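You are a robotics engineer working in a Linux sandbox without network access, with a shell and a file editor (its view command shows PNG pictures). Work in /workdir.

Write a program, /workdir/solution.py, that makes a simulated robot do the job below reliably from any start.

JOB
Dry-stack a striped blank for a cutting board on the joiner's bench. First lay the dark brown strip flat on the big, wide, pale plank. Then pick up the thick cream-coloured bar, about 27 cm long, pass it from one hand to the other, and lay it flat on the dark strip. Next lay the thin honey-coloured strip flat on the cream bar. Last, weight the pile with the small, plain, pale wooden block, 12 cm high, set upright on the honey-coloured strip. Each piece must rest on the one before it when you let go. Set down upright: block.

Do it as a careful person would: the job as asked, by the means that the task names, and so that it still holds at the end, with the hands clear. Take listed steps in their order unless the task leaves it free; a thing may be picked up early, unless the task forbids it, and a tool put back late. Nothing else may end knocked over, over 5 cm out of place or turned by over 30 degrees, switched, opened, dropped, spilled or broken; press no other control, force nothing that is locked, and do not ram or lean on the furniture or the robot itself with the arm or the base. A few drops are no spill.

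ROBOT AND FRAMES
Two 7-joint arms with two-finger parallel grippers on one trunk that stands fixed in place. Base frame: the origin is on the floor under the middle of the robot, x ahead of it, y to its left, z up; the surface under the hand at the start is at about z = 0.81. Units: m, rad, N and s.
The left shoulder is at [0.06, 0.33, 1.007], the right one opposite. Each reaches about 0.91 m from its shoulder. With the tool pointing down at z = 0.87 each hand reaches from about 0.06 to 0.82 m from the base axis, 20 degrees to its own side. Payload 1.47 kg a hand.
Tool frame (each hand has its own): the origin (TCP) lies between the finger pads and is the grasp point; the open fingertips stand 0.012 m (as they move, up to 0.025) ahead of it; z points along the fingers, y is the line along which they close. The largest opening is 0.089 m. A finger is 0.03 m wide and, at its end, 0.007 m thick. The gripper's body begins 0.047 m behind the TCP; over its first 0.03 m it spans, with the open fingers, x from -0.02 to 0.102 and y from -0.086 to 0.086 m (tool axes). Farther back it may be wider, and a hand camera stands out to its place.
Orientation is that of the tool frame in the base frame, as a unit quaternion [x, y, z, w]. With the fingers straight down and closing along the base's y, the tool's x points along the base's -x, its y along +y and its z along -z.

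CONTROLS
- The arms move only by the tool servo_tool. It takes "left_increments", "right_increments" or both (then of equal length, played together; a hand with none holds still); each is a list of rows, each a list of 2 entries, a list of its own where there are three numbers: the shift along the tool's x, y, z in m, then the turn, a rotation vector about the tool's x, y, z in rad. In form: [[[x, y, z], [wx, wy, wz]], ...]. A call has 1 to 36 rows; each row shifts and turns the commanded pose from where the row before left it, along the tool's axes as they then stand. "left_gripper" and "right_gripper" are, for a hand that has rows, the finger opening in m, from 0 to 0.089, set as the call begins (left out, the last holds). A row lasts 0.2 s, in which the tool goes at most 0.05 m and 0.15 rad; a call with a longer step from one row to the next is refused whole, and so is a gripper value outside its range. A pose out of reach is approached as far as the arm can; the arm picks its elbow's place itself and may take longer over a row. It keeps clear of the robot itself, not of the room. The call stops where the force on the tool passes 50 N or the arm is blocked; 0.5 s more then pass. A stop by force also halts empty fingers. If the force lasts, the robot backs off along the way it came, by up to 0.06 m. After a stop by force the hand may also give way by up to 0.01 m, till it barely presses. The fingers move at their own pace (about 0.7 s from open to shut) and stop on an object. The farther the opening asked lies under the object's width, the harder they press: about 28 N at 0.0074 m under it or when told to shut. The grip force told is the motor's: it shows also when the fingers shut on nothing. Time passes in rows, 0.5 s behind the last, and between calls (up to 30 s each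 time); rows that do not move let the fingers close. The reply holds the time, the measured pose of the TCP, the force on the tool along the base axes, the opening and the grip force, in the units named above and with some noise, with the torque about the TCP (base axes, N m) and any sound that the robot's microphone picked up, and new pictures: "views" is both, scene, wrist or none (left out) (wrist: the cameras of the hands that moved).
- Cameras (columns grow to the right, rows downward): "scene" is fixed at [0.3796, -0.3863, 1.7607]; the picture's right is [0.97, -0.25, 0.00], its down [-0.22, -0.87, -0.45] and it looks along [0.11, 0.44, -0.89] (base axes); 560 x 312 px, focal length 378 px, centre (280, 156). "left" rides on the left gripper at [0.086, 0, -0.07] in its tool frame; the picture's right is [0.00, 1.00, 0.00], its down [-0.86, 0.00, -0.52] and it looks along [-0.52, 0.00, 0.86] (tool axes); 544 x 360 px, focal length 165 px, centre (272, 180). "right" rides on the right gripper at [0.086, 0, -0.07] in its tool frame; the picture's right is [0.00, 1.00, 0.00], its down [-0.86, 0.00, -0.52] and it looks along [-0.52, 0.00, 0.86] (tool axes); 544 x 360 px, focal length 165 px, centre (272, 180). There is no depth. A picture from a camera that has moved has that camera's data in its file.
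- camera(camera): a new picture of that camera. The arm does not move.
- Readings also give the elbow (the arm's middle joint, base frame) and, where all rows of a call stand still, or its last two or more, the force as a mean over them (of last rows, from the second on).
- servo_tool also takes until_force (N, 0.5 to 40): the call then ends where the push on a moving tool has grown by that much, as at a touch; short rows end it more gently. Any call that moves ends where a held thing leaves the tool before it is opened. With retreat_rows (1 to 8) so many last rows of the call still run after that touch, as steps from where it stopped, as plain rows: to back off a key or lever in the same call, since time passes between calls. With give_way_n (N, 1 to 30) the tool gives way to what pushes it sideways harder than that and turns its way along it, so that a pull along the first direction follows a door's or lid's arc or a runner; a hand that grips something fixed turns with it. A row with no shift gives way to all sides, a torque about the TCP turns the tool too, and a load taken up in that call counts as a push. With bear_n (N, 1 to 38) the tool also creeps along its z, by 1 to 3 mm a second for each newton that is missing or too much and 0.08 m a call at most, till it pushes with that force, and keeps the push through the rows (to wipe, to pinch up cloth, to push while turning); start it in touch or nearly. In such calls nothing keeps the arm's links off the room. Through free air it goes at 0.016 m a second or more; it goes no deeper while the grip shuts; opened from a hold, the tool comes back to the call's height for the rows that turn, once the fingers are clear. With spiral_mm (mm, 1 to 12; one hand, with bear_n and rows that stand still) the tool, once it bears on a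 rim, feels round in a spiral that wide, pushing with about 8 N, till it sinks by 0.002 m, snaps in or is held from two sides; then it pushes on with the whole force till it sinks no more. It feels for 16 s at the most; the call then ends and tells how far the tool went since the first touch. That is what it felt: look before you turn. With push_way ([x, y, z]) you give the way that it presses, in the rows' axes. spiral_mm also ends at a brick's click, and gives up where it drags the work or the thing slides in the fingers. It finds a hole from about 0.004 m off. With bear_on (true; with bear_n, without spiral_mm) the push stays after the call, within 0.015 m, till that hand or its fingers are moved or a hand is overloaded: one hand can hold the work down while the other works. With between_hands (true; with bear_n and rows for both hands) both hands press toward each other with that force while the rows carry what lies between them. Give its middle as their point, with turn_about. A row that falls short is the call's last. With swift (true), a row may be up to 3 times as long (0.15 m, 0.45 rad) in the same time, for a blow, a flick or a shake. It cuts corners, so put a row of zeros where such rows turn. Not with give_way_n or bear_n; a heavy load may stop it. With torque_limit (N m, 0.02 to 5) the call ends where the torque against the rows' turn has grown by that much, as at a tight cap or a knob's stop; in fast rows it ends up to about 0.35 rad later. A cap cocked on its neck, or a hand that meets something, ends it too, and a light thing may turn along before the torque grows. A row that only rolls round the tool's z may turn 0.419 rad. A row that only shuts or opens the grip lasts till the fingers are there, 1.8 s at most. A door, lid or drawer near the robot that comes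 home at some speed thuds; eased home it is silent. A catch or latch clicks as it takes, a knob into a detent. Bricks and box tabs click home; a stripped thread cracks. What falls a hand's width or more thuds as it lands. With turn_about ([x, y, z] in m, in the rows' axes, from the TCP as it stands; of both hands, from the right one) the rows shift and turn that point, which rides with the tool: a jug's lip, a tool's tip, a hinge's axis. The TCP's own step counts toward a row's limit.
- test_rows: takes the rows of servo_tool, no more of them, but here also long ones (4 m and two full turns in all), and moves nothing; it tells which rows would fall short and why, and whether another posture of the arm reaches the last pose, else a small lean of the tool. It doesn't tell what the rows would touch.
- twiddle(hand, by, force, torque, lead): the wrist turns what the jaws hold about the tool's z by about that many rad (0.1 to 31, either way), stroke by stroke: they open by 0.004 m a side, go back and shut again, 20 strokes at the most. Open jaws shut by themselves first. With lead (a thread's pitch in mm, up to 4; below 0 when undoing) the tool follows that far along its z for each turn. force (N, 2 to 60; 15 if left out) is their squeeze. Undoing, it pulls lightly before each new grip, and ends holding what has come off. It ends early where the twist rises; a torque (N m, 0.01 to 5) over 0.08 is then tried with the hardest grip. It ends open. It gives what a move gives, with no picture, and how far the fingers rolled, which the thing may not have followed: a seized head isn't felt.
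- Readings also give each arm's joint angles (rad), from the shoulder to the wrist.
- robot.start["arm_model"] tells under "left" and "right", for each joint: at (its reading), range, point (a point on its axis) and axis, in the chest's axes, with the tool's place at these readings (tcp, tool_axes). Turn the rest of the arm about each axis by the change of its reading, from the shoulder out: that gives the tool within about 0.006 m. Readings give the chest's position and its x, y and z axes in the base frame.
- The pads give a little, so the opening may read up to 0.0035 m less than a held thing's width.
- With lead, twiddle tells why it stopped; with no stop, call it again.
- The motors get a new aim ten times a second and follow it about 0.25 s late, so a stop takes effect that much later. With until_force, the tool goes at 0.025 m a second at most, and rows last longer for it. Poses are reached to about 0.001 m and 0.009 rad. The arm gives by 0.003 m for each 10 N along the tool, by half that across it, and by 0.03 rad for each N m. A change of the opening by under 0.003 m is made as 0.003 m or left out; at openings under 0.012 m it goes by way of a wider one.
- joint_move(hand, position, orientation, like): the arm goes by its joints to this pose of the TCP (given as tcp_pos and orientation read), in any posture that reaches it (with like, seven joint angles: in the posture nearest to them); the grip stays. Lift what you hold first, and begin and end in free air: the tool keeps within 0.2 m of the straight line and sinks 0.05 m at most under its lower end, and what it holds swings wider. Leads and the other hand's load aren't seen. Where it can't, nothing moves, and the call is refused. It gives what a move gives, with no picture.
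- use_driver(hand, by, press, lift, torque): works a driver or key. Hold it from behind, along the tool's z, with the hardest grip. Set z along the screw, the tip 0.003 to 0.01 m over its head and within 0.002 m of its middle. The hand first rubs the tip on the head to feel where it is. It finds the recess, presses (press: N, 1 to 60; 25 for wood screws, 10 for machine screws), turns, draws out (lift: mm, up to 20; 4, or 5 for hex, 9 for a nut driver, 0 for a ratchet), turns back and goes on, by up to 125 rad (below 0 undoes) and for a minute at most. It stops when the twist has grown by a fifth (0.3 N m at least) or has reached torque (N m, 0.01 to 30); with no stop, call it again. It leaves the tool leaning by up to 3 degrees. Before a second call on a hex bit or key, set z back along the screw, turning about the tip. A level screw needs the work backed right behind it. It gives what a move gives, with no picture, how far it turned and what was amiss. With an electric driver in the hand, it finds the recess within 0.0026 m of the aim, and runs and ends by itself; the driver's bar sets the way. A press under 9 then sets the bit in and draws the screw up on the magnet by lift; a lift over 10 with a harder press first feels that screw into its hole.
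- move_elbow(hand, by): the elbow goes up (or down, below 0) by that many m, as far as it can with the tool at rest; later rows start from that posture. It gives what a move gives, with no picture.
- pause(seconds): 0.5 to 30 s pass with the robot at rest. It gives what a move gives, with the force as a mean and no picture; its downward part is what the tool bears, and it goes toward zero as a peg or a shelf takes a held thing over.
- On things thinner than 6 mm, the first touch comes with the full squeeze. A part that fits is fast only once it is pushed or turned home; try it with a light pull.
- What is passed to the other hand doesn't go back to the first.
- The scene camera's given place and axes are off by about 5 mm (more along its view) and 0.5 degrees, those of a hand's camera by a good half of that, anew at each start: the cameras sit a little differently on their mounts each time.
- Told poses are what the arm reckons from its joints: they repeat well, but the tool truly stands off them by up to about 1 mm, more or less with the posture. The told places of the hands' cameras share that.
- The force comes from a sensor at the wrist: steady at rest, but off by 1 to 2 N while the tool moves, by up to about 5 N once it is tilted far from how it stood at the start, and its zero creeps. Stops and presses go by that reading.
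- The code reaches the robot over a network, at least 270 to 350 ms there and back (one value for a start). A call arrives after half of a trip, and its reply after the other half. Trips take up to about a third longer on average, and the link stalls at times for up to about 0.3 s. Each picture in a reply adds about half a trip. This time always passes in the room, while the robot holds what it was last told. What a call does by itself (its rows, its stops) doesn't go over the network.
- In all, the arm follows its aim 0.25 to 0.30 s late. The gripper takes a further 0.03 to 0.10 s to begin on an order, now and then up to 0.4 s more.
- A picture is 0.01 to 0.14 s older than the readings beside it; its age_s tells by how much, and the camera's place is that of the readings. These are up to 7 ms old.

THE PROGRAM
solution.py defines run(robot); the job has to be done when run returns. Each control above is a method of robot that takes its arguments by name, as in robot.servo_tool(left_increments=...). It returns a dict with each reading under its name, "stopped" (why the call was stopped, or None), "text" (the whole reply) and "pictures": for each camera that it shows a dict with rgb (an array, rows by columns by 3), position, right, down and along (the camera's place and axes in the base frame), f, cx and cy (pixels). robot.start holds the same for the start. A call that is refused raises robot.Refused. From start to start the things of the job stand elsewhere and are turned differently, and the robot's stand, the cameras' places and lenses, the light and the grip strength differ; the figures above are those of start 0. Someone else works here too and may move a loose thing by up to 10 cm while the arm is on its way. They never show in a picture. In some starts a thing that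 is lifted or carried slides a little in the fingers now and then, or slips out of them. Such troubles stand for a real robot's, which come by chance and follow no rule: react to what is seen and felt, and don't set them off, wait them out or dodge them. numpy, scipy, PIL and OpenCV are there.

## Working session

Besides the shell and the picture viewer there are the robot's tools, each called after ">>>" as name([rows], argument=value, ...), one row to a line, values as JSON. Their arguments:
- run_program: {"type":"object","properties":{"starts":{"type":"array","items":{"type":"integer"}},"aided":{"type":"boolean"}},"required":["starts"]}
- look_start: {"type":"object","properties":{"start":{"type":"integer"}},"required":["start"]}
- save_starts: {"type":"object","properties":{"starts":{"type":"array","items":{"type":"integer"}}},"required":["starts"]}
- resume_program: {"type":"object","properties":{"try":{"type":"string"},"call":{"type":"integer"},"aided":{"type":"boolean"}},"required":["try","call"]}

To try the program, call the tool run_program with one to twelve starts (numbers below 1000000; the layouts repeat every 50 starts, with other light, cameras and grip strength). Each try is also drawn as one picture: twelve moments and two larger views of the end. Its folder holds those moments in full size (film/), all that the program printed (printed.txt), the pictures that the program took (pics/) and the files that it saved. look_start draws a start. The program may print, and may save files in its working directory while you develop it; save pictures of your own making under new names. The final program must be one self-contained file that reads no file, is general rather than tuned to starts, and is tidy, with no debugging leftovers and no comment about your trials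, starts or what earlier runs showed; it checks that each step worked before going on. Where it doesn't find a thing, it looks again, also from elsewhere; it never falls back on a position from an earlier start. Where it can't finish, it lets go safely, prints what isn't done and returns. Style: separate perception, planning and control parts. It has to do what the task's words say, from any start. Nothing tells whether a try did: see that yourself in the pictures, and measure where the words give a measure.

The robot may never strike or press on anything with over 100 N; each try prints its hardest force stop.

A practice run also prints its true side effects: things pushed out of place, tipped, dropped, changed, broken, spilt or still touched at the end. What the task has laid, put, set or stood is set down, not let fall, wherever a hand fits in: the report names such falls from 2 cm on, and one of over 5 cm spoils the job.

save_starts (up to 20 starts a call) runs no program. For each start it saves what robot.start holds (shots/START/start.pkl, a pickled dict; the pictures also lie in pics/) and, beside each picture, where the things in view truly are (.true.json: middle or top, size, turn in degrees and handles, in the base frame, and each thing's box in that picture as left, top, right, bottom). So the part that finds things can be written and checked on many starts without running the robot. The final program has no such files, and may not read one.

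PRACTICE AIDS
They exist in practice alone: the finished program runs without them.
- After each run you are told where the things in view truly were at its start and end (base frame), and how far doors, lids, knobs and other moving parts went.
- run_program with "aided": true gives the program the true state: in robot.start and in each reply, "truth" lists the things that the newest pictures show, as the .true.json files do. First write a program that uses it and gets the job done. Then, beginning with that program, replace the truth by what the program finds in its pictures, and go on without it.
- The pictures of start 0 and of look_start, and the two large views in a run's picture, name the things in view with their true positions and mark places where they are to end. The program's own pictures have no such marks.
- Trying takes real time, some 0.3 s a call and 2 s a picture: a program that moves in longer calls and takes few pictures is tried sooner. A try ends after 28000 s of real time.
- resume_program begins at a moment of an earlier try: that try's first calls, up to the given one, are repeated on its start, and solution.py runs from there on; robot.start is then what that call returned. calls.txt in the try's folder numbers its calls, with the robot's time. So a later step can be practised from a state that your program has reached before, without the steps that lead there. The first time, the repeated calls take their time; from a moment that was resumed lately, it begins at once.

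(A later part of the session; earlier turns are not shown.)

```bash
cd /workdir && cat src/30_planning.py
```

```text
# ======================================================================================
# Planning. Many ways to make a move are rehearsed on a model of the arm; the cheapest is taken.
# A cost near 1 means "close to something"; beyond HOPELESS a move is not made.
# ======================================================================================

HOPELESS = 25.0
FREE_TRAVEL = 0.7           # about what a journey costs with nothing in its way
LIFT = 0.026
CAMERA_GAZE = unit(np.array([-0.52, 0.0, 0.86]))
SLACKS = (0.008, 0.013, 0.021, 0.034)       # by how much the fingers may be wider open than a piece is wide
HOVER = 0.018               # a piece waits this far over its place for a last look
AWKWARD = 10.0              # a flat piece that costs more to take is first drawn into the open
DRAG_OPENING, DRAG_HOVER = 0.02, 0.04

SCOUTING = [(0.47, 0.07)]                                               # first routes draw back to an x, and rise
SEARCHING = list(product((np.inf, 0.52, 0.44), (0.0, 0.03, 0.07, 0.13)))
WAYPOINT_SPREAD = np.array([0.04, 0.04, 0.02, 0.15, 0.08, 0.08, 0.08])  # position, share of the turn made, extra tilt


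class Room:
    """What one arm has to keep clear of."""

    def __init__(self, front, clutter, boxes, robot_spheres):
        self.clutter, self.boxes, self.robot_spheres = clutter, list(boxes), np.float32(robot_spheres)
        self.front, self.rack, self.wall = front, front + RACK_SETBACK, front + BENCH_DEPTH

    def without(self, piece):
        room = copy(self)
        room.boxes = [box for box in self.boxes if box.piece is not piece]
        return room

    def robot_distance(self, points):
        centres, radii = self.robot_spheres[:, :3], self.robot_spheres[:, 3]
        powers = (centres ** 2).sum(axis=1) - (radii + 0.04) ** 2 - np.float32(2 * points.reshape(-1, 3)) @ centres.T
        nearest = powers.argmin(axis=1).reshape(points.shape[:-1])
        return np.linalg.norm(points - centres[nearest], axis=-1) - radii[nearest]

    def crowding(self, spheres, margin):
        """Cost of each set of spheres. A sphere wants room by its size, and `margin` at the least.

        Spheres without size are a load, whose middle wants to stay well over the bench.
        """
        points, radii = spheres[..., :3], spheres[..., 3]
        x, z = points[..., 0], points[..., 2]
        solid = z - BENCH_Z
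        for box in self.boxes:
            low = z - radii < box.top + 0.03
            solid[low] = np.minimum(solid[low], box.distance(points[low]))
        rack = np.hypot(np.maximum(self.rack - x, 0.0), np.maximum(RACK_Z - z, 0.0))
        clutter = np.minimum(self.clutter.distance(points), self.wall - x)
        *tight, near = ((1 - (distance - radii) / wanted).max(axis=-1, initial=0.0) for distance, wanted in (
            (solid, np.clip(0.6 * radii, margin, 0.03)), (rack, 0.015), (self.robot_distance(points), 0.02),
            (clutter, 0.03)))
        brink = ((self.front + 0.11 - x) * (radii == 0)).sum(axis=-1) / np.maximum((radii == 0).sum(axis=-1), 1)
        return (sum(2 * share ** 2 + 30 * np.maximum(share - 1, 0.0) for share in tight) + 1.5 * near ** 4
                + 15 * np.clip(brink, 0.0, 0.15))


def straight_paths(starts, goals, steps=4):
    shares = np.linspace(0.0, 1.0, steps + 1)
    turns = turn_vector(transposed(starts[:, :3, :3]) @ goals[:, :3, :3])
    return pose_of(starts[:, None, :3, 3] + shares[:, None] * (goals - starts)[:, None, :3, 3],
                   starts[:, None, :3, :3] @ turn(shares[:, None] * turns[:, None]))


def plain_routes(starts, goals, limit, rise):
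    """Six waypoints each: rise, draw back, cross over while turning, reach out, come down."""
    routes = np.zeros((len(goals), 6, 7))
    routes[:, :3, :3], routes[:, 3:, :3], routes[:, 3:, 3] = starts[:, None, :3, 3], goals[:, None, :3, 3], 1.0
    routes[:, 1:5, 2] = np.maximum(routes[:, 1:5, 2], routes[..., 2].min(axis=1, keepdims=True) + rise)
    routes[:, 2:4, 0] = np.minimum(routes[:, 2:4, 0], limit)
    return routes


def varied(routes, count, rng):
    """Variants of each route, with a run of its inner waypoints moved at random."""
    shape = (len(routes), count, 1)
    first, last = np.sort(rng.integers(1, 5, (2, *shape)), axis=0)
    moved = (np.arange(6) >= first) & (np.arange(6) <= last)
    moves = rng.normal(size=(*shape, 7)) * (rng.random((*shape, 7)) < 0.4) * 3.0 ** rng.uniform(-1, 1, (*shape, 1))
    return routes[:, None] + moved[..., None] * moves * WAYPOINT_SPREAD


def route_paths(starts, goals, axes, long_way, routes, spacing):
    """Evenly spaced poses along routes. The tool turns about one of its own axes while that axis swings over."""
    starts, goals = starts[:, :3, :3], goals[:, :3, :3]
    swing = swing_between((starts @ axes[..., None])[..., 0], (goals @ axes[..., None])[..., 0])
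    twist = np.sum(turn_vector(transposed(starts) @ turn(-swing) @ goals) * axes, axis=-1)
    twist = (twist - long_way * 2 * np.pi * np.sign(twist))[:, None] * axes
    legs = np.diff(routes, axis=1)
    turning = np.linalg.norm(np.hstack([swing, twist]), axis=1, keepdims=True) * np.abs(legs[..., 3])
    efforts = np.linalg.norm(legs[..., :3], axis=2) + 0.12 * (turning + np.linalg.norm(legs[..., 4:], axis=2)) + 1e-9
    marks = np.cumsum(efforts, axis=1)
    reached = np.linspace(0.0, marks[:, -1], int(np.median(marks[:, -1]) / spacing) + 4, axis=1)
    points = routes[:, :1] + np.clip(1 + (reached[..., None] - marks[:, None]) / efforts[:, None], 0.0, 1.0) @ legs
    share = points[..., 3:4]
    return pose_of(points[..., :3], turn(points[..., 4:]) @ turn(share * swing[:, None]) @ starts[:, None]
                   @ turn(share * twist[:, None]))


class Rehearsal:
    """Many imagined copies of one arm, each making its own moves and summing their cost."""

    def __init__(self, arm, joints, poses, costs):
        self.arm, self.joints, self.poses, self.costs = arm, np.array(joints), np.array(poses), np.array(costs, float)

    def take(self, index):
        return Rehearsal(self.arm, self.joints[index], self.poses[index], self.costs[index])

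    def along(self, paths, room, bulk, margin, bounds=HOPELESS):
        """Follow the paths; `bulk` has for each copy the spheres of hand and load in the tool frame.

        A copy gives up when its cost passes its bound, and pays for the steps that it leaves out.
        """
        worst = np.zeros(len(paths))
        for step in range(1, paths.shape[1]):
            live = self.costs + worst < bounds
            self.costs[~live] += 1.0
            if not live.any():
                continue
            poses = paths[live, step]
            joints, miss = self.arm.follow(self.joints[live], poses)
            crowding = 0.0 if room is None else room.crowding(
                np.hstack([placed_spheres(poses, bulk[live]), self.arm.spheres(joints)]), margin)
            way = (np.linalg.norm(poses[:, :3, 3] - paths[live, step - 1, :3, 3], axis=1)
                   + 0.06 * np.abs(joints - self.joints[live]).sum(axis=1))
            self.costs[live] += way * (0.5 + 3 * crowding)
            worst[live] = np.maximum(worst[live], 0.5 * crowding + self.arm.strain(joints, miss))
            self.joints[live] = joints
        self.costs, self.poses = self.costs + worst, paths[:, -1]

    def straight(self, goals, room, bulk, margin=0.003):
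        self.along(straight_paths(self.poses, goals), room, bulk, margin)

    def travel(self, goals, room, bulk, rounds, axes=UP, ways=(0, 1)):
        """Go to the goals, turning the short or the long way round, by routes that are bettered round by round.

        With no rounds the way is only scouted: it tests the arm's joints, but not the room. Gives the paths.
        """
        before, rng = self.take(slice(None)), np.random.default_rng(0)
        active, axes = np.arange(len(goals)), np.broadcast_to(axes, (len(goals), 3))
        routes = np.stack([plain_routes(self.poses, goals, *kind) for kind in (SEARCHING if rounds else SCOUTING)], 1)
        ways = np.broadcast_to(ways, (len(goals), np.shape(ways)[-1]))
        routes, ways = np.repeat(routes, ways.shape[1], axis=1), np.tile(ways, routes.shape[1])
        self.costs, self.poses = np.full(len(goals), np.inf), goals
        paths, best_routes, best_ways = [None] * len(goals), routes[:, 0].copy(), ways[:, 0].copy()
        for _ in range(rounds + 1):
            index = np.repeat(active, routes.shape[1])
            trials, routes, ways = before.take(index), routes.reshape(-1, 6, 7), ways.ravel()
            tried = route_paths(trials.poses, goals[index], axes[index], ways, routes, 0.025 if rounds else 0.06)
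            trials.along(tried, room if rounds else None, bulk[index], 0.02, np.minimum(self.costs[index], HOPELESS))
            winners = trials.costs.reshape(len(active), -1).argmin(axis=1) + np.searchsorted(index, active)
            for k, best in zip(active, winners):
                if trials.costs[best] <= self.costs[k]:
                    self.costs[k], self.joints[k] = trials.costs[best], trials.joints[best]
                    paths[k], best_routes[k], best_ways[k] = tried[best], routes[best], ways[best]
            active = np.flatnonzero(before.costs + FREE_TRAVEL < min(self.costs.min(), HOPELESS))
            if not len(active):
                break
            variants = 96 // len(active) + 1
            routes, ways = varied(best_routes[active], variants, rng), np.repeat(best_ways[active], variants)
        return paths


@dataclass(frozen=True, eq=False)
class Grasp:
    """A way to take a piece."""
    pose: np.ndarray            # of the tool, in the piece's frame
    width: float
    opening: float              # of the fingers as they come
    stand_off: float            # the hand comes and goes by a point this far back along its fingers
    cost: float


@dataclass(frozen=True, eq=False)
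class Spot:
    """Where a piece is to end, and a pose beside and over that from which its support shows."""
    target: np.ndarray
    beside: np.ndarray
    cost: float


def grasp_options(box):
    """Grasps across each narrow level side, anywhere along the piece, at any lean, with the camera either way."""
    up = np.eye(3)[box.vertical] * np.sign(box.axes[2, box.vertical])
    tall = box.half[box.vertical] > 0.04
    for closing in (0, 1):
        width = 2 * box.half[closing]
        if closing == box.vertical or width > WIDE_OPEN - 0.015:
            continue
        across = np.eye(3)[closing]
        along = np.cross(across, up)
        length, height = np.abs(along) @ box.half, box.half[box.vertical]
        offsets = [offset for offset in (0.0, 0.02, 0.035, 0.05, 0.065, 0.085, 0.1) if offset < length - 0.018]
        leans = np.radians([0, 15, 30, 42, 54, 66, 78] if tall else [0, 12, 24, 34, 44, 52])
        for offset, lean, facing, stand_off, slack in product(
                {*offsets, *-np.array(offsets)}, {*leans, *-leans}, (1, -1), (0.12, 0.06), SLACKS):
            fingers = np.sin(lean) * along - np.cos(lean) * up
            lowest = 0.0025 - height + fingertip_depth(width) * np.cos(lean) + 0.015 * abs(np.sin(lean))
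            position = offset * along + max(lowest, height - 0.033) * up
            if tall:
                position -= fingers * max(0.0, np.abs(fingers) @ box.half + fingers @ position - 0.032)
            rotation = np.column_stack([np.cross(facing * across, fingers), facing * across, fingers])
            opening = min(width + slack, WIDE_OPEN)
            gaze = np.arccos(-up @ rotation @ CAMERA_GAZE)
            cost = (offset / 0.06) ** 2 + 0.35 * lean ** 2 + 0.006 / (opening - width) + 2 * max(gaze - 0.85, 0.0) ** 2
            yield Grasp(pose_of(position, rotation), width, opening, stand_off, cost + 0.05 / stand_off - 0.4)


def spots_on(support, box, shift=0.0):
    """The ways to set a piece on the middle of a support, or `shift` along it. Only the block may stand across."""
    axes = support.level_axes
    centre = (support.centre + shift * axes[:, 0]) * (1, 1, 0) + (support.top + box.half[2]) * UP
    spots = []
    for quarters, end_up, side in product(range(0, 4, 1 if box.piece is BLOCK else 2), (1, -1), (1, -1)):
        target = pose_of(centre, yaw_turn(quarters * np.pi / 2) @ axes * (1, end_up, end_up))
        if target[:3, 2] @ box.axes[:, 2] > -0.5:
            spots.append(Spot(target, shifted(target, side * 0.08 * axes[:, 1] + 0.03 * UP), 0.6 * (quarters % 2)))
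    return spots


def intrusion(grasp, spot, hand):
    """Cost of a hand that offers a piece at this spot reaching into the other hand's half of it."""
    spheres = placed_spheres(grasp.pose, hand_spheres(grasp.opening))
    towards_other = -SIDE[hand] * np.sign(spot.target[1, 0])
    return 300 * max(0.0, (towards_other * spheres[:, 0] + spheres[:, 3]).max() + 0.012)


def rehearse_put(rehearsal, room, piece, grasps, spots, offer, rounds):
    """Carry the pieces beside their spots and, unless they are to be offered, set them down. Gives the paths."""
    poses = np.array([grasp.pose for grasp in grasps])
    rim = np.pad(Box(piece, np.eye(4)).edge_points(0.035)[0], ((0, 0), (0, 1)))
    loaded = np.hstack([[hand_spheres(grasp.width) for grasp in grasps], placed_spheres(inverse(poses), rim)])
    empty = np.array([hand_spheres(grasp.opening) for grasp in grasps])
    paths = rehearsal.travel(np.array([spot.beside for spot in spots]) @ poses, room, loaded, rounds, poses[:, 2, :3])
    if not offer:
        targets = np.array([spot.target for spot in spots]) @ poses
        rehearsal.straight(shifted(targets, HOVER * UP), room, loaded, margin=0.008)
        rehearsal.straight(targets, room, empty)
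    rehearsal.straight(backed(rehearsal.poses, [[grasp.stand_off] for grasp in grasps]), room, empty)
    return paths


@dataclass(frozen=True, eq=False)
class Plan:
    """A rehearsed move: its cost, its first path, and the grasp that it was rehearsed with."""
    cost: float
    path: np.ndarray = None
    grasp: Grasp = None


def plan_travel(start, room, goals):
    """The way of an empty hand to one of the goals; the earlier ones are preferred."""
    rehearsal = start.take([0] * len(goals))
    rehearsal.costs += np.arange(len(goals))
    paths = rehearsal.travel(np.array(goals), room, np.array([hand_spheres(WIDE_OPEN)] * len(goals)), rounds=8)
    return Plan(rehearsal.costs.min(), paths[rehearsal.costs.argmin()])


def plan_put(start, hand, room, piece, grasp, spots, offer=False):
    def rehearse(chosen, rounds):
        rehearsal = start.take([0] * len(chosen))
        rehearsal.costs += [spots[k].cost + offer * intrusion(grasp, spots[k], hand) for k in chosen]
        paths = rehearse_put(rehearsal, room, piece, [grasp] * len(chosen), [spots[k] for k in chosen], offer, rounds)
        return rehearsal.costs, paths

    costs, paths = rehearse(np.argsort(rehearse(range(len(spots)), 0)[0])[:4], 12)
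    return Plan(costs.min(), paths[costs.argmin()], grasp)


def plan_pick(start, hand, room, later_room, box, spots, tried, offer=False, lift=LIFT, to_beat=HOPELESS):
    """The best grasp for taking a piece to one of the spots, and the path to where the hand looks at it.

    Grasps are sifted thrice: by the hand's room alone, by scouting with the arm, and by a full rehearsal.
    Those like the tool poses in `tried` count as worse.
    """
    def at_a_glance(poses, room):
        wrists = np.linalg.norm(backed(poses, 0.247)[:, :3, 3] - start.arm.shoulder, axis=1)
        return room.crowding(placed_spheres(poses, bulk), 0.003) + 100 * ((wrists > 0.715) | (wrists < 0.15))

    def rehearse(chosen, rounds):
        which, where, long_way = np.unravel_index(chosen, guesses.shape)
        rehearsal = start.take([0] * len(chosen))
        rehearsal.costs += costs[which, where]
        paths = rehearsal.travel(stand_offs[which], room, bulk[which], rounds, ways=long_way[:, None])
        rehearsal.straight(holds[which], room, bulk[which])
        rehearsal.straight(shifted(rehearsal.poses, lift * UP), later_room, bulk[which])
        rehearse_put(rehearsal, later_room, box.piece, [grasps[k] for k in which], [spots[k] for k in where],
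                     offer, rounds)
        return [Plan(*parts) for parts in zip(rehearsal.costs, paths, [grasps[k] for k in which])]

    grasps = list(grasp_options(box))
    poses = np.array([grasp.pose for grasp in grasps])
    bulk = np.array([hand_spheres(grasp.opening) for grasp in grasps])
    holds = box.pose @ poses
    stand_offs = backed(holds, [[grasp.stand_off] for grasp in grasps])
    costs = np.array([[grasp.cost + spot.cost + (offer and intrusion(grasp, spot, hand)) for spot in spots]
                      for grasp in grasps])
    for pose in tried:
        costs += 2 * np.exp(-np.linalg.norm((holds - pose) * (4, 4, 4, 30), axis=(1, 2)))[:, None]
    guesses = costs + (at_a_glance(holds, room) + at_a_glance(stand_offs, room))[:, None] + np.column_stack(
        [at_a_glance((spot.beside if offer else spot.target) @ poses, later_room) for spot in spots])
    by_opening = guesses.reshape(-1, len(SLACKS), len(spots))
    by_opening[by_opening > by_opening.min(axis=1, keepdims=True)] = np.inf
    guesses = np.dstack([guesses, guesses])                 # turning the short way round, and the long way

    scouted = np.full(guesses.size, np.inf)
    for batch in np.array_split(np.argsort(guesses, axis=None, kind="stable"), guesses.size // 200 + 1):
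        if guesses.flat[batch[0]] > min(to_beat, scouted.min() + 1.0):
            break
        scouted[batch] = [plan.cost for plan in rehearse(batch, 0)]
    best = Plan(to_beat)
    for batch in np.argsort(scouted)[:24].reshape(-1, 4):
        if scouted[batch[0]] > best.cost - 0.6:
            break
        best = min([best, *rehearse(batch, 8)], key=lambda plan: plan.cost)
    return best

def roomier_shift(box, room):
    """The slide, clear all the way and rather towards the robot, after which a flat piece is easiest to take."""
    grasps = sorted(grasp_options(box), key=lambda grasp: grasp.cost)[:60]
    hands = placed_spheres(box.pose @ [grasp.pose for grasp in grasps],
                           np.array([hand_spheres(grasp.opening) for grasp in grasps]))
    rim = transform(box.pose, box.edge_points(0.01)[0])
    rim = rim[rim[:, 2] > box.centre[2]]

    def cost(shift):
        swept = rim + np.linspace(0.3, 1.0, 5)[:, None, None] * shift
        clearance = min(thing.distance(swept).min() for thing in (room.clutter, *room.boxes))
        return (room.crowding(hands + (*shift, 0.0), 0.003).min() + 400 * max(0.012 - clearance, 0.0)
                + 8 * np.linalg.norm((box.centre + shift)[:2] - (room.front + 0.18, -0.1)))

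    headings = yaw_turn(np.radians(np.arange(0, 360, 15)))[:, :, 0]
    return min((heading * length for heading, length in product(headings, (0.03, 0.06, 0.1))), key=cost)


def plan_drag(start, room, box, shift):
    """The path to where the fingertips hover over a flat piece, to press on its middle and draw it by `shift`."""
    def rehearse(presses, rounds):
        rehearsal, bulk = start.take([0] * len(presses)), np.array([hand_spheres(DRAG_OPENING)] * len(presses))
        paths = rehearsal.travel(shifted(presses, DRAG_HOVER * UP), room, bulk, rounds)
        for step in (0.0, shift, shift + DRAG_HOVER * UP):
            rehearsal.straight(shifted(presses, step), room.without(box.piece), bulk)
        return rehearsal.costs, paths

    axes = np.array([tool_rotation(*angles) for angles in product(range(-90, 91, 30), (15, 35, 55), (0, 180))])
    lowest_corner = fingertip_depth(DRAG_OPENING) * axes[..., 2] - 0.015 * np.sign(axes[:, 2, :1]) * axes[..., 0]
    presses = pose_of(box.centre + box.half[box.vertical] * UP - lowest_corner, axes)
    costs, paths = rehearse(presses[np.argsort(rehearse(presses, 0)[0])[:6]], 8)
    return Plan(costs.min(), paths[costs.argmin()])
```

```bash
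cd /workdir && cat src/40_control.py
```

```text
# ======================================================================================
# Control. Paths become rows for the servo; touches, grips and pictures are single calls.
# ======================================================================================

FREE_PACE, CARRY_PACE, CLOSE_PACE = 0.035, 0.025, 0.012     # metres a row; a row may turn four times that in radians
TOUCH_FORCE, RUB_FORCE = 5.0, 10.0
STILL = [[0.0, 0.0, 0.0], [0.0, 0.0, 0.0]]


def eased(path, pace):
    """Cut a path into calls, each a stack of poses, one for a row, that starts and ends slowly."""
    shifts = np.diff(path[:, :3, 3], axis=0)
    turns = turn_vector(transposed(path[:-1, :3, :3]) @ path[1:, :3, :3])
    efforts = np.maximum(np.linalg.norm(shifts, axis=1), np.linalg.norm(turns, axis=1) / 4) / pace + 1e-9
    marks = np.append(0.0, np.cumsum(efforts))
    calls = int(np.ceil(marks[-1] / 34))
    rows = int(np.ceil(marks[-1] / calls)) + 2
    speeds = np.minimum(3, np.minimum(np.arange(1, rows + 1), np.arange(rows, 0, -1)))
    for call in range(calls):
        reached = (call + np.cumsum(speeds) / speeds.sum()) * marks[-1] / calls
        k = np.minimum(np.searchsorted(marks, reached) - 1, len(efforts) - 1)
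        shares = ((reached - marks[k]) / efforts[k])[:, None]
        yield pose_of(path[k, :3, 3] + shares * shifts[k], path[k, :3, :3] @ turn(shares * turns[k]))


class Body:
    """The robot: its latest readings, and the moves that the job is made of."""

    def __init__(self, robot):
        self.robot, self.readings = robot, robot.start
        self.arms = {hand: Arm(hand, robot.start) for hand in HANDS}

    def pose(self, hand):
        return pose_of(self.readings[f"{hand}_tcp_pos"],
                       Rotation.from_quat(self.readings[f"{hand}_orientation"]).as_matrix())

    def joints(self, hand):
        return np.array(self.readings[f"{hand}_joint angles"])

    def opening(self, hand):
        return float(np.clip(self.readings[f"{hand}_opening"], 0.0, WIDE_OPEN))

    def spheres(self, hand):
        return np.concatenate([self.arms[hand].spheres(self.joints(hand)),
                               placed_spheres(self.pose(hand), hand_spheres(self.opening(hand)))])

    def picture(self, hand):
        return self.robot.camera(camera=hand)["pictures"][hand]

    def follow(self, hand, path, pace, **options):
        """Move along a path; any stop or shortfall is trouble."""
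        for poses in eased(path, pace):
            stopped = self._servo(hand, poses, **options)
            if stopped:
                raise Trouble(f"the {hand} hand was stopped: {stopped}")
            if np.linalg.norm(self.pose(hand)[:3, 3] - poses[-1, :3, 3]) > 0.006:
                raise Trouble(f"the {hand} hand fell short of its goal")

    def go(self, hand, goal, pace, **options):
        self.follow(hand, np.array([self.pose(hand), goal]), pace, **options)

    def unwind(self, hand, goal):
        """Go by the joints to a pose in free air, in a posture like that of the start, if the robot can."""
        with suppress(self.robot.Refused):
            self.readings = self.robot.joint_move(
                hand=hand, position=goal[:3, 3].tolist(), like=list(self.robot.start[f"{hand}_joint angles"]),
                orientation=Rotation.from_matrix(goal[:3, :3]).as_quat().tolist())

    def feel_towards(self, hand, goal, pace):
        """Move straight towards a goal till something is touched. Tells whether something was."""
        return any(self._servo(hand, poses, until_force=TOUCH_FORCE)
                   for poses in eased(np.array([self.pose(hand), goal]), pace))

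    def rub(self, hand, shift, lift):
        """From a touch, move level by `shift` while bearing down, then rise by `lift`."""
        pose = self.pose(hand)
        bearing = {"bear_n": RUB_FORCE, "push_way": (-pose[2, :3]).tolist()}
        self._servo(hand, np.array([pose] * 3), **bearing)
        for step, options in ((shift, bearing), (lift * UP, {})):
            with suppress(Trouble):     # under load the hand lags behind its aim
                self.go(hand, shifted(self.pose(hand), step), CLOSE_PACE / 2, **options)

    def set_fingers(self, hand, opening):
        self._call(**{f"{hand}_increments": [STILL], f"{hand}_gripper": float(np.clip(opening, 0.0, WIDE_OPEN))})

    def holds(self, hand, width):
        return -0.005 < self.opening(hand) - width < 0.003

    def _servo(self, hand, poses, **options):
        before = np.concatenate([self.pose(hand)[None], poses[:-1]])
        steps = inverse(before) @ poses
        rows = np.stack([steps[:, :3, 3], turn_vector(steps[:, :3, :3])], axis=1)
        return self._call(**{f"{hand}_increments": rows.tolist()}, **options)

    def _call(self, **arguments):
        try:
            self.readings = self.robot.servo_tool(**arguments)
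        except self.robot.Refused as refusal:
            raise Trouble(f"a move was refused: {refusal}") from refusal
        return self.readings["stopped"]
```

```bash
cd /workdir && cat src/50_job.py
```

```text
# ======================================================================================
# The job. Each step starts and ends with both hands parked and is checked in fresh pictures.
# ======================================================================================

MAX_SETBACKS = 15
MAX_FUMBLES = 4             # after so many grasps tried, a flat piece is drawn elsewhere
SQUEEZE = 0.015             # the fingers are asked to shut this far under a piece's width
LAST_LOOK = 0.055           # the hand looks once more from this far before its grasp
TALLEST_CLUTTER = 0.14      # assumed everywhere until the bench has been surveyed

# Poses of the left hand as position, then heading, lean and spin; the right hand's are their mirror images.
SURVEY = [((0.40, 0.27, 1.10), (0, 0, 15)), ((0.47, 0.26, 1.09), (0, 0, 15)), ((0.45, 0.19, 1.07), (0, 0, 15)),
          ((0.50, 0.20, 1.04), (-15, 45, 180)), ((0.55, 0.19, 1.01), (-15, 45, 180)),
          ((0.54, 0.12, 1.01), (-15, 45, 180))]
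PARK = {"left": ((0.36, 0.56, 1.10), (0, 0, 60)), "right": ((0.36, 0.38, 1.10), (0, 0, 50))}


def station(hand, position, angles):
    side = SIDE[hand]
    return pose_of(np.multiply(position, (1, side, 1)), tool_rotation(*np.multiply(angles, (side, 1, side))))


def rests_on(box, support):
    """Whether a piece stands as it should, well within the top of its support."""
    off = np.abs((box.centre - support.centre) @ support.axes)[:2]
    overhang = np.abs((box.corners - support.centre) @ support.axes[:, 1]).max() - support.half[1]
    leeway = (0.2, 0.05) if support.piece is PLANK else (0.05, 0.012)
    return box.tilt < 0.05 and abs(box.bottom - support.top) < 0.004 and (off < leeway).all() and overhang < 0.03


class Job:
    def __init__(self, robot):
        self.body = Body(robot)
        self.cameras = {hand: Camera() for hand in HANDS}
        self.front = NEAREST_BENCH_FRONT
        self.clutter = Clutter(BENCH_Z + TALLEST_CLUTTER)
        self.boxes = {}                 # where each piece that is not in a hand is believed to be
        self.held = {}                  # for a hand that holds a piece, that piece and the grasp
        self.laid = [PLANK]
        self.tried = []                 # tool poses of the grasps tried for the piece whose turn it is
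        self.receiver = None            # the hand to which the bar has been passed

    # ---- looking

    def look(self, *hands):
        return [View(self.cameras[hand], self.body.picture(hand), self.body.pose(hand), self.body.opening(hand),
                     self.body.spheres(OTHER[hand])) for hand in hands]

    def in_hand(self, hand):
        piece, grasp = self.held[hand]
        return Box(piece, self.body.pose(hand) @ inverse(grasp.pose))

    def others(self, piece):
        boxes = [*self.boxes.values(), *(self.in_hand(hand) for hand in self.held)]
        return [box for box in boxes if box.piece is not piece]

    def survey(self):
        views = []
        for hand in HANDS:
            for position, angles in SURVEY:
                plan = plan_travel(self.rehearsal(hand), self.room(hand), [station(hand, position, angles)])
                if plan.cost < 8.0:
                    self.body.follow(hand, plan.path, FREE_PACE, **{f"{hand}_gripper": WIDE_OPEN})
                    views += self.look(hand)
            self.park(hand)
        return views

    def take_stock(self):
        """Survey the bench and learn anew where everything is."""
        views = self.survey()
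        if not self.boxes:
            found = find_pieces(views, list(self.cameras.values()))
            self.front, self.clutter = bench_front(views, found), Clutter.seen_in(views, found)
            self.boxes = {box.piece: box for box in found}
            return
        self.follow_plank(views)
        while not self.top_rests(views):
            self.laid.pop()
        for piece in reversed(PILE[len(self.laid):]):
            if not self.sight(piece, views, find_again):
                raise Trouble(f"the {piece.name} was not found")

    def sight(self, piece, views, find=relocate):
        """Update a resting piece from pictures. Tells whether they showed it."""
        box, evidence = find(self.boxes[piece], views, self.others(piece))
        if evidence.convincing:
            self.boxes[piece] = box
        return evidence.convincing

    def follow_plank(self, views, find=relocate):
        """Update the plank; if it has been pushed, the pile has gone with it."""
        before = self.boxes[PLANK]
        if self.sight(PLANK, views, find) and gap_between(before, self.boxes[PLANK]) > 0.015:
            push = self.boxes[PLANK].pose @ inverse(before.pose)
            self.boxes.update({piece: Box(piece, push @ self.boxes[piece].pose) for piece in self.laid[1:]})

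    def top_rests(self, views, find=relocate):
        """Update the top piece of the pile, and tell whether it rests as it should."""
        if len(self.laid) == 1:
            return True
        below, top = self.laid[-2:]
        return self.sight(top, views, find) and rests_on(self.boxes[top], self.boxes[below])

    def check_grip(self, hand, views):
        """Make sure that the hand still has its piece, and learn how that lies in the fingers."""
        piece, grasp = self.held[hand]
        if not self.body.holds(hand, grasp.width):
            raise Trouble(f"the {piece.name} left the {hand} hand")
        tool = self.body.pose(hand)
        box, evidence = gripped(self.in_hand(hand), tool, views, self.others(piece))
        if evidence.convincing:
            self.held[hand] = piece, replace(grasp, pose=inverse(box.pose) @ tool)

    # ---- planning

    def rehearsal(self, hand):
        return Rehearsal(self.body.arms[hand], [self.body.joints(hand)], [self.body.pose(hand)], [0.0])

    def room(self, hand, other_arm=True):
        columns = [sphere for arm in self.body.arms.values() for sphere in arm.column]
        boxes = [*self.boxes.values(), *(self.in_hand(holder) for holder in self.held if holder != hand)]
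        return Room(self.front, self.clutter, boxes, [*columns, *(self.body.spheres(OTHER[hand]) if other_arm else [])])

    def spots(self, box):
        support = self.boxes[self.laid[-1]]
        shift = 0.0
        if support.piece is PLANK:
            shift = -np.sign(support.axes[1, 0]) * np.clip(support.centre[1] - 0.18, 0.0, 0.12)
        return spots_on(support, box, shift)

    def choose_grasp(self, box, hands, offer, to_beat):
        """The hand that takes a resting piece best, and its plan; no hand if none does it for less than `to_beat`."""
        chosen, best = None, Plan(to_beat)
        for hand in sorted(hands, key=lambda name: -SIDE[name] * box.centre[1]):
            room = self.room(hand)
            plan = plan_pick(self.rehearsal(hand), hand, room, room.without(box.piece), box, self.spots(box),
                             self.tried, offer, to_beat=best.cost)
            if plan.grasp:
                chosen, best = hand, plan
        return chosen, best

    # ---- moving

    def park(self, hand):
        """Draw the hand out to its side, turned as is easiest, and there bring the arm into its home posture."""
        home, axes = station(hand, *PARK[hand]), self.body.pose(hand)[:3, :3]
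        hanging = turn(swing_between(axes[:, 2], -UP)) @ axes
        goals = [home, pose_of(home[:3, 3], hanging), pose_of(home[:3, 3], axes)]
        plan = plan_travel(self.rehearsal(hand), self.room(hand), goals)
        if plan.cost >= HOPELESS:
            raise Trouble(f"the {hand} hand has no clear way out")
        self.body.follow(hand, plan.path, FREE_PACE, **{f"{hand}_gripper": WIDE_OPEN})
        self.body.unwind(hand, home)

    def close_in(self, hand, grasp, box, track):
        """Come down the fingers' way onto a grasp, with a last look on the way, and shut the fingers."""
        stand_off = self.body.pose(hand)
        self.body.set_fingers(hand, grasp.opening)
        try:
            self.body.go(hand, backed(box.pose @ grasp.pose, LAST_LOOK), CLOSE_PACE)
            box = track(self.look(hand))
            self.body.go(hand, backed(box.pose @ grasp.pose, LAST_LOOK - 0.005), CLOSE_PACE)
            if self.body.feel_towards(hand, box.pose @ grasp.pose, 0.004):
                raise Trouble(f"the {hand} hand touched something on its way to the {box.piece.name}")
            self.body.set_fingers(hand, grasp.width - SQUEEZE)
            if not self.body.holds(hand, grasp.width):
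                self.body.set_fingers(hand, grasp.opening)
                raise Trouble(f"the {hand} hand missed the {box.piece.name}")
        except Trouble:
            self.body.go(hand, stand_off, CLOSE_PACE)
            raise
        self.held[hand] = box.piece, replace(grasp, pose=inverse(box.pose) @ self.body.pose(hand))

    def release(self, hand):
        _, grasp = self.held.pop(hand)
        self.body.set_fingers(hand, grasp.opening)
        with suppress(Trouble):         # the way on is planned from wherever the hand gets to
            self.body.go(hand, backed(self.body.pose(hand), grasp.stand_off), CLOSE_PACE)

    def approach(self, hand, plan, piece, **options):
        """Follow a plan's path to a resting piece, and make sure that it still lies there."""
        self.body.follow(hand, plan.path, FREE_PACE, **options)
        box, evidence = relocate(self.boxes[piece], self.look(hand), self.others(piece))
        if not evidence.convincing or gap_between(box, self.boxes[piece]) > 0.015:
            raise Trouble(f"the {piece.name} is not where it was")
        self.boxes[piece] = box

    def draw_out(self, piece):
        """Press the fingertips on a flat piece that is hemmed in, and draw it into the open if a hand can."""
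        box = self.boxes[piece]
        shift = roomier_shift(box, self.room(HANDS[0], other_arm=False).without(piece))
        hand, plan = min(((hand, plan_drag(self.rehearsal(hand), self.room(hand), box, shift)) for hand in HANDS),
                         key=lambda pair: pair[1].cost)
        if plan.cost > AWKWARD:
            return
        self.approach(hand, plan, piece, **{f"{hand}_gripper": DRAG_OPENING})
        if not self.body.feel_towards(hand, shifted(self.body.pose(hand), -(DRAG_HOVER + 0.008) * UP), 0.002):
            raise Trouble(f"the fingertips missed the {piece.name}")
        self.body.rub(hand, shift, DRAG_HOVER)
        self.boxes[piece] = box.at(shifted(box.pose, shift))
        self.park(hand)
        self.tried.clear()
        self.take_stock()

    def pick(self, piece, hands, offer=False):
        """Take a piece with whichever of the hands does it best, and lift it. Gives that hand."""
        def track(views):
            box = nudged(self.boxes[piece], views, self.others(piece))
            if not weigh(box, views, self.others(piece)).convincing:
                raise Trouble(f"the {piece.name} is no longer under the hand")
            return box

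        box = self.boxes[piece]
        draggable = box.top < BENCH_Z + 0.08 and box.bottom < self.boxes[PLANK].top + 0.004
        hand, plan = self.choose_grasp(box, hands, offer, AWKWARD if draggable else HOPELESS)
        if draggable and (hand is None or len(self.tried) >= MAX_FUMBLES):
            self.draw_out(piece)
            hand, plan = self.choose_grasp(self.boxes[piece], hands, offer, HOPELESS)
        if hand is None:
            raise Trouble(f"there is no clear way to take the {piece.name}")
        self.tried.append(self.boxes[piece].pose @ plan.grasp.pose)
        self.approach(hand, plan, piece)
        self.close_in(hand, plan.grasp, self.boxes[piece], track)
        del self.boxes[piece]
        self.body.go(hand, shifted(self.body.pose(hand), LIFT * UP), CLOSE_PACE / 2)
        self.check_grip(hand, self.look(hand))
        return hand

    def carry(self, hand, offer=False):
        """Bring the held piece beside its place on the pile."""
        piece, grasp = self.held[hand]
        plan = plan_put(self.rehearsal(hand), hand, self.room(hand), piece, grasp, self.spots(self.in_hand(hand)), offer)
        if plan.cost >= HOPELESS:
            raise Trouble(f"there is no clear way to carry the {piece.name}")
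        self.body.follow(hand, plan.path, CARRY_PACE)

    def pass_over(self, giver):
        """Let the other hand take the piece in the air, then take the first hand away."""
        taker, (piece, _) = OTHER[giver], self.held[giver]

        def track(views):
            self.check_grip(giver, views + self.look(giver))
            return self.in_hand(giver)

        box = track(self.look(taker))
        for _ in range(3):
            planned = box
            plan = plan_pick(self.rehearsal(taker), taker, self.room(taker), self.room(taker, False).without(piece),
                             planned, self.spots(planned), self.tried, lift=0.0)
            if not plan.grasp:
                raise Trouble(f"the {taker} hand has no clear way to the {piece.name}")
            self.tried.append(planned.pose @ plan.grasp.pose)
            self.body.follow(taker, plan.path, FREE_PACE)
            box = track(self.look(taker))
            if gap_between(box, planned) < 0.015:
                self.close_in(taker, plan.grasp, box, track)
                self.receiver = taker
                self.release(giver)
                self.park(giver)
                return taker
        raise Trouble(f"the {piece.name} does not keep still")

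    def put(self, hand):
        """Set the held piece down on the pile, by sight and then by touch."""
        piece, support = self.held[hand][0], self.laid[-1]

        def aim():
            grasp, now = self.held[hand][1], self.in_hand(hand)
            spot = max(self.spots(now), key=lambda spot: np.trace(spot.target[:3, :3].T @ now.axes))
            return spot.target @ grasp.pose

        for _ in range(3):
            self.carry(hand)
            expected = aim()
            views = self.look(*HANDS)
            self.check_grip(hand, views)
            self.follow_plank(views, glimpse)
            in_view = weigh(self.boxes[support], views, self.others(support)).seen > 0.3
            if in_view and not self.top_rests(views, glimpse):
                raise Trouble("the pile is not as it was")
            if np.linalg.norm((aim() - expected)[:3, 3]) > 0.02:
                continue
            self.body.go(hand, shifted(aim(), HOVER * UP), CLOSE_PACE)
            self.check_grip(hand, self.look(hand))
            self.body.go(hand, shifted(aim(), HOVER * UP), CLOSE_PACE / 2)
            if not self.body.feel_towards(hand, shifted(aim(), -0.012 * UP), 0.0012):
                raise Trouble(f"the {piece.name} met no support")
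            self.boxes[piece] = settled(self.in_hand(hand), self.others(piece))
            self.release(hand)
            return
        raise Trouble("the pile does not keep still")

    def lay(self, piece):
        if piece is BAR and self.receiver is None:
            giver = self.pick(piece, HANDS, offer=True)
            self.carry(giver, offer=True)
            hand = self.pass_over(giver)
        else:
            hand = self.pick(piece, [self.receiver] if piece is BAR else HANDS)
        self.put(hand)
        self.laid.append(piece)
        views = self.look(hand)
        self.park(hand)
        views += self.look(*HANDS)
        self.follow_plank(views)
        if not self.top_rests(views):
            raise Trouble(f"the {piece.name} does not rest as it should")
        self.tried.clear()

    def let_go(self):
        """Whatever went wrong: set down what is still held, and park."""
        for hand, (piece, grasp) in list(self.held.items()):
            still_held = self.body.holds(hand, grasp.width)
            if still_held:
                depth = self.in_hand(hand).bottom - BENCH_Z + 0.005
                self.body.feel_towards(hand, shifted(self.body.pose(hand), -depth * UP), 0.003)
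            self.boxes[piece] = settled(self.in_hand(hand), self.others(piece))
            if still_held:
                self.release(hand)
            self.held.pop(hand, None)
        for hand in HANDS:
            self.park(hand)

    def run(self):
        for _ in range(MAX_SETBACKS):
            try:
                self.take_stock()
                while len(self.laid) < len(PILE):
                    self.lay(PILE[len(self.laid)])
                    print(f"The {self.laid[-1].name} is laid.")
                return
            except Trouble as trouble:
                print(f"Setback: {trouble}.")
            try:
                self.let_go()
            except Trouble as trouble:
                print(f"Setback while letting go: {trouble}.")
        print("Not done:", ", ".join(piece.name for piece in PILE[len(self.laid):]) or "the last check")


def run(robot):
    Job(robot).run()
```

```bash
cd /workdir && cat dev_tail.py dev_fault.py devlib.py lg.sh ed.py env.sh; ls; ls tries 2>/dev/null | tail -20
```

```text
# ---- development logging (not part of the final program)
import pickle as _pk, time as _time, traceback as _tb
_NAMES={'maple plank':PLANK,'walnut strip':WALNUT,'maple offcut':BAR,'oak strip':OAK,'beech block':BLOCK}
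class _Log:
    def __init__(s,robot):
        s.r=robot;s.start=robot.start;s.Refused=robot.Refused;s.L=[('start',{},robot.start)];s.truth={};s.f=open('dev.txt','w');s.note(robot.start)
    def note(s,r):
        for t in r.get('truth') or []:
            if t['name'] in _NAMES:
                p=_NAMES[t['name']];o=s.truth.get(p);s.truth[p]=t
                if o and np.linalg.norm(np.subtract(o['centre'],t['centre']))>.004 and p not in [q for q,_ in _job.held.values()] and p not in _job.laid[-1:]:
                    s.say('TRUTH',p.name,o['centre'],o['yaw'],'->',t['centre'],t['yaw'],t.get('tilt'))
    def say(s,*a): print(len(s.L)-1,*a,file=s.f,flush=True)
    def __getattr__(s,name):
        def call(**k):
            r=getattr(s.r,name)(**k);s.L.append((name,k,r));s.note(r)
            if name=='servo_tool':
                h='left' if 'left_increments' in k else 'right'
                s.say(' .',h[0],len(k[h+'_increments']),{a:b for a,b in k.items() if 'incr' not in a} or '',np.round(r[h+'_tcp_pos'],3),'F',np.round(r[h+'_contact_force'],1),'op %.4f %.0fN'%(r[h+'_opening'],r[h+'_grasp_force']),'t%.0f'%r['time_s'],r['stopped'] or '',r.get('sound') or '')
            if name=='pause': s.say(' p',*[np.round(r[h+k],2) for h in HANDS for k in('_contact_force','_ft_torque') if r[h+'_opening']<.0885 or r[h+'_tcp_pos'][2]<1.05])
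            if name=='joint_move': s.say(' j',k['hand'][0],np.round(r[k['hand']+'_joint angles'],2),'t%.0f'%r['time_s'],r['stopped'] or '')
            return r
        return call
    def err(s,b):
        t=s.truth.get(b.piece)
        if not t: return str(np.round(b.centre,3))
        a=np.degrees(np.arctan2(b.axes[1,0],b.axes[0,0]))-t['yaw']-(90 if b.piece is BLOCK else 0)
        return 'err(%.1f %.1f %.1f | %.1f) tilt %.1f/%s'%(*((b.centre-t['centre'])*1e3),(a+90)%180-90,np.degrees(b.tilt),t.get('tilt'))
_SN=[]
def _snap(name):
    old=globals()[name]
    def new(*a,**k):
        j=_job;_SN.append(dict(i=len(_log.L)-1,fn=name,boxes={p.name:b.pose for p,b in j.boxes.items()},held={h:(p.name,dict(g.__dict__)) for h,(p,g) in j.held.items()},laid=[p.name for p in j.laid],front=j.front,H=np.float32(j.clutter.heights)));return old(*a,**k)
    globals()[name]=new
_snap('plan_pick');_snap('plan_put')
def _describe(g,box):
    f=(box.pose@g.pose);lean=np.degrees(np.arccos(min(1,-f[2,2])))
    return 'w%.0f+%.0f off%+.0f lean%.0f cam%s'%(g.width*1e3,(g.opening-g.width)*1e3,g.pose[0,3]*1e3,lean,'T' if f[2,0]>.01 else 'U' if f[2,0]<-.01 else '-')
def _wrap(name,report,owner=None):
    old=getattr(owner,name) if owner else globals()[name]
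    def new(*a,**k):
        t=_time.process_time();r=old(*a,**k);text=report(r,*a,**k)
        if text: _log.say(name,text,'[%.1fs]'%(_time.process_time()-t))
        return r
    setattr(owner,name,new) if owner else globals().__setitem__(name,new)
_ev=lambda e:'e%.2f t%.2f s%.2f =%.2f'%(e.edges,e.tint,e.seen,e.score)
_wrap('find_pieces',lambda r,v,c:'; '.join(_log.err(b)+' '+_ev(weigh(b,v,[o for o in r if o is not b])) for b in r))
_wrap('relocate',lambda r,b,v,o,*a,**k:'%s %dv moved %.1f %s %s'%(b.piece.name,len(v),gap_between(b,r[0])*1e3,_log.err(r[0]),_ev(r[1])))
Job.sight.__defaults__=Job.follow_plank.__defaults__=Job.top_rests.__defaults__=(relocate,)
_wrap('nudged',lambda r,b,v,o:'%s moved %.1f %s %s'%(b.piece.name,gap_between(b,r)*1e3,_log.err(r),_ev(weigh(r,v,o))))
_wrap('bench_front',lambda r,*a:'%.3f'%r)
_wrap('find_fallen',lambda r,p,v,o:'%s %s %s'%(p.name,_log.err(r[0]),_ev(r[1])))
_wrap('plan_pick',lambda r,s,h,ro,la,b,*a,**k:'%s %s %.1f %s'%(b.piece.name,h,r.cost,r.grasp and _describe(r.grasp,b)))
_wrap('plan_drag',lambda r,s,ro,b,sh:'%.1f %s'%(r.cost,np.round(sh,3)))
_wrap('plan_put',lambda r,*a,**k:'%.1f'%r.cost)
_wrap('plan_travel',lambda r,*a,**k:r.cost>1.5 and '%.1f'%r.cost)
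_wrap('check_grip',lambda r,j,h,v:v and '%s %s %s'%(h,_log.err(j.in_hand(h)),_ev(weigh(j.in_hand(h),v,j.others(j.held[h][0])))),Job)
MAX_SETBACKS=6
def run(robot):
    global _log,_job,print
    _log=_Log(robot);_job=Job(_log);_p=print
    print=lambda *a,**k:_p(*a,**k) if k else (_p(*a),_log.say('##',*a))
    try: _job.run()
    except Exception: _log.say(_tb.format_exc());raise
    finally:
        _log.say('cpu %.0f'%_time.process_time())
        for _,_,r in _log.L:
            for p in r.get('pictures',{}).values(): p['rgb']=cv2.imencode('.png',np.ascontiguousarray(p['rgb']))[1]
        _pk.dump(_SN,open('snap.pkl','wb'))
        _pk.dump(_log.L,open('log.pkl','wb'))

# ---- fault injection (development only): let go of pieces part way through their carry
def _inject():
    old=Job.carry;st={}
    def carry(j,hand,offer=False):
        if not st:
            rng=np.random.default_rng(int(abs(np.sum(j.body.robot.start['left_joint angles']))*1e6));st['rng']=rng
            st['todo']=[(BLOCK,False),[(WALNUT,False),(BAR,True),(BAR,False),(OAK,False)][rng.integers(4)]]
        piece,grasp=j.held[hand];rng=st['rng']
        if (piece,offer) not in st['todo']: return old(j,hand,offer)
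        st['todo'].remove((piece,offer))
        plan=plan_put(j.rehearsal(hand),hand,j.room(hand),piece,grasp,j.spots(j.in_hand(hand)),offer)
        k=max(2,int(len(plan.path)*rng.uniform(.2,1.1)));j.body.follow(hand,plan.path[:k],CARRY_PACE)
        if piece is BLOCK and rng.random()<.8:
            a=rng.uniform(0,6.3);j.body.go(hand,twisted(j.body.pose(hand),np.array([0,0,.012,.35*np.cos(a),.35*np.sin(a),0])),CARRY_PACE)
        j.body.set_fingers(hand,WIDE_OPEN);_log.say('FAULT',piece.name,np.round(j.in_hand(hand).centre,3))
        raise Trouble('injected slip')
    Job.carry=carry
_inject()
MAX_SETBACKS=8
import glob,pickle,importlib,types,sys,numpy as np,cv2
from scipy.spatial.transform import Rotation
def load():
    m=types.ModuleType('S');sys.modules['S']=m
    src=''.join(open(f).read() for f in sorted(glob.glob('/workdir/src/*.py')))
    open('/workdir/all_src.py','w').write(src)
    exec(compile(src,'/workdir/all_src.py','exec'),m.__dict__);return m
S=load()
NAMES={'maple plank':S.PLANK,'walnut strip':S.WALNUT,'maple offcut':S.BAR,'oak strip':S.OAK,'beech block':S.BLOCK}
def true_boxes(things):
    o={}
    for t in things:
        if t['name'] in NAMES:
            p=NAMES[t['name']];o[p]=S.Box(p,S.pose_of(t['centre'],S.yaw_turn(np.radians(t['yaw']+(90 if p is S.BLOCK else 0)))))
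    return o
def tool(r,h): return S.pose_of(r[h+'_tcp_pos'],Rotation.from_quat(r[h+'_orientation']).as_matrix())
def views_of(L,start=True):
    st=L[0][1];arms={h:S.Arm(h,st) for h in S.HANDS};cams={h:S.Camera() for h in S.HANDS};V=[]
    for tag,r in L[0 if start else 1:]:
        for h in S.HANDS:
            if h in r.get('pictures',{}):
                o=S.OTHER[h]
                sp=np.concatenate([arms[o].spheres(np.array(r[o+'_joint angles'])),S.placed_spheres(tool(r,o),S.hand_spheres(r[o+'_opening']))])
                v=S.View(cams[h],r['pictures'][h],tool(r,h),r[h+'_opening'],sp);v.rgb=r['pictures'][h]['rgb'];v.hand=h;V.append(v)
    return V,cams
def draw(v,boxes,k=1.0,mask=True,others=True):
    im=cv2.resize(v.rgb[:,:,::-1].copy(),None,fx=k,fy=k,interpolation=cv2.INTER_CUBIC)
    if mask:
        c,_=cv2.findContours(cv2.resize((v.clear>.5).astype(np.uint8),im.shape[1::-1]),cv2.RETR_LIST,cv2.CHAIN_APPROX_SIMPLE);cv2.drawContours(im,c,-1,(255,100,0),1)
    for b in boxes:
        o=S.Outline.of(b,v,[x for x in boxes if x is not b and x.piece is not b.piece])
        for u in v.project(S.transform(b.pose,o.local))[0]: cv2.circle(im,tuple(np.round(((u+.5)*k-.5)*16).astype(int)),12,(0,255,0),-1,cv2.LINE_AA,4)
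    return im
def err(b,t):
    a=np.degrees(np.arctan2(b.axes[1,0],b.axes[0,0])-np.arctan2(t.axes[1,0],t.axes[0,0]));a=(a+90)%180-90
    return '(%5.1f %5.1f %4.1f)'%(*((b.centre-t.centre)[:2]*1e3),a)

def fitted(n,pat='runs/005_start%d'):
    L=pickle.load(open(pat%n+'/log.pkl','rb'));V,cams=views_of(L,False)
    P,M,W=pickle.load(open(pat%n+'/fit.pkl','rb'))
    for c,m,w in zip(cams.values(),M,W): c.mount=m;c.white=w
    return L,V,[S.Box(p,x) for p,x in zip(S.PILE,P)]
def draw_map(Hm,things,k=4):
    im=cv2.applyColorMap(np.uint8(np.clip((Hm-S.BENCH_Z)/0.2*255,0,255)),cv2.COLORMAP_JET)*(Hm>0)[...,None].astype(np.uint8)
    im=cv2.resize(im,None,fx=k,fy=k,interpolation=cv2.INTER_NEAREST)
    for t in things:
        if 'size' not in t or t['centre'][2]>1.1 or t['centre'][2]<0.8: continue
        c=np.array([[a*t['size'][0]/2,b*t['size'][1]/2,0] for a,b in ((-1,-1),(-1,1),(1,1),(1,-1))])@S.yaw_turn(np.radians(t['yaw'])).T+t['centre']
        cv2.polylines(im,[np.int32((c-S.Clutter.CORNER)[:,[1,0]]/0.01*k)],True,(255,255,255),1)
    return np.ascontiguousarray(im[::-1,::-1])
def load_log(run):
    L=pickle.load(open(f'runs/{run}/log.pkl','rb'))
    for _,_,r in L:
        for p in r.get('pictures',{}).values():
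            if p['rgb'].ndim<3: p['rgb']=cv2.imdecode(p['rgb'],1)
    return L
def log_views(L):
    """index -> View, plus cameras; each view has .truth (boxes) and .state"""
    st=L[0][2];arms={h:S.Arm(h,st) for h in S.HANDS};cams={h:S.Camera() for h in S.HANDS};V={};r=st
    for i,(name,k,rep) in enumerate(L):
        if name!='camera': r=rep
        if name=='camera':
            h=k['camera'];o=S.OTHER[h]
            V[i]=(lambda h=h,o=o,r=r,rep=rep:_mk(cams,arms,h,o,r,rep))
    return V,cams
def _mk(cams,arms,h,o,r,rep):
    sp=np.concatenate([arms[o].spheres(np.array(r[o+'_joint angles'])),S.placed_spheres(tool(r,o),S.hand_spheres(r[o+'_opening']))])
    v=S.View(cams[h],rep['pictures'][h],tool(r,h),min(r[h+'_opening'],.089),sp);v.rgb=rep['pictures'][h]['rgb'];v.hand=h;v.state=r;v.things=rep.get('truth') or [];v.truth=true_boxes(v.things);return v
# compact dev log without survey moves: lg.sh RUN [from] [to]
awk -v a=${2:-0} -v b=${3:-9999} '$1+0>=a && $1+0<=b' runs/$1/dev.txt | grep -v "gripper': 0.089} .*N t[0-9]* *$" | grep -v '^[0-9]*  j .*t[0-9]* *$' | sed "s/np.float64//; s/; the commanded pose is now the measured one//; s/'left_gripper'/g/; s/'right_gripper'/g/; s/ tilt 0.0\/0//; s/the force on the tool changed by as much as was asked/TOUCH/; s/  */ /g" | cut -c1-190
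def sub(path,old,new,count=1):
    path=path if path.endswith('.py') else __import__('glob').glob(f'/workdir/src/{path}_*.py')[0]
    s=open(path).read();assert s.count(old)>=1,(path,old);open(path,'w').write(s.replace(old,new,count))
def between(path,a,b,new):
    path=path if path.endswith('.py') else __import__('glob').glob(f'/workdir/src/{path}_*.py')[0]
    s=open(path).read();i=s.index(a);j=s.index(b,i) if b else len(s);open(path,'w').write(s[:i]+new+s[j:])
export OMP_NUM_THREADS=1 OPENBLAS_NUM_THREADS=1
all_src.py
build.sh
carve.pkl
carve.py
cases.py
col.py
dev_fault.py
dev_tail.py
devlib.py
dry.sh
dry40.sh
ed.py
env.sh
explib.py
fake0.py
kin0.py
lg.sh
mont.py
ov.py
pics
rack.py
runs
s1.txt
s2.txt
shots
show.py
sim.py
snap.py
solution.py
src
st.py
start0
t1.py
t2.py
t3.py
t4.py
t5.py
t_cl.py
t_close.py
t_col.py
t_d.py
t_edge.py
t_fall.py
t_find.py
t_find1.py
t_gl.py
t_grip.py
t_grip2.py
t_mount.py
t_out.py
t_rack.py
t_slide.py
t_slides.py
t_st.py
t_topple.py
t_tq.py
tab.py
tab2.py
v
why.py
```

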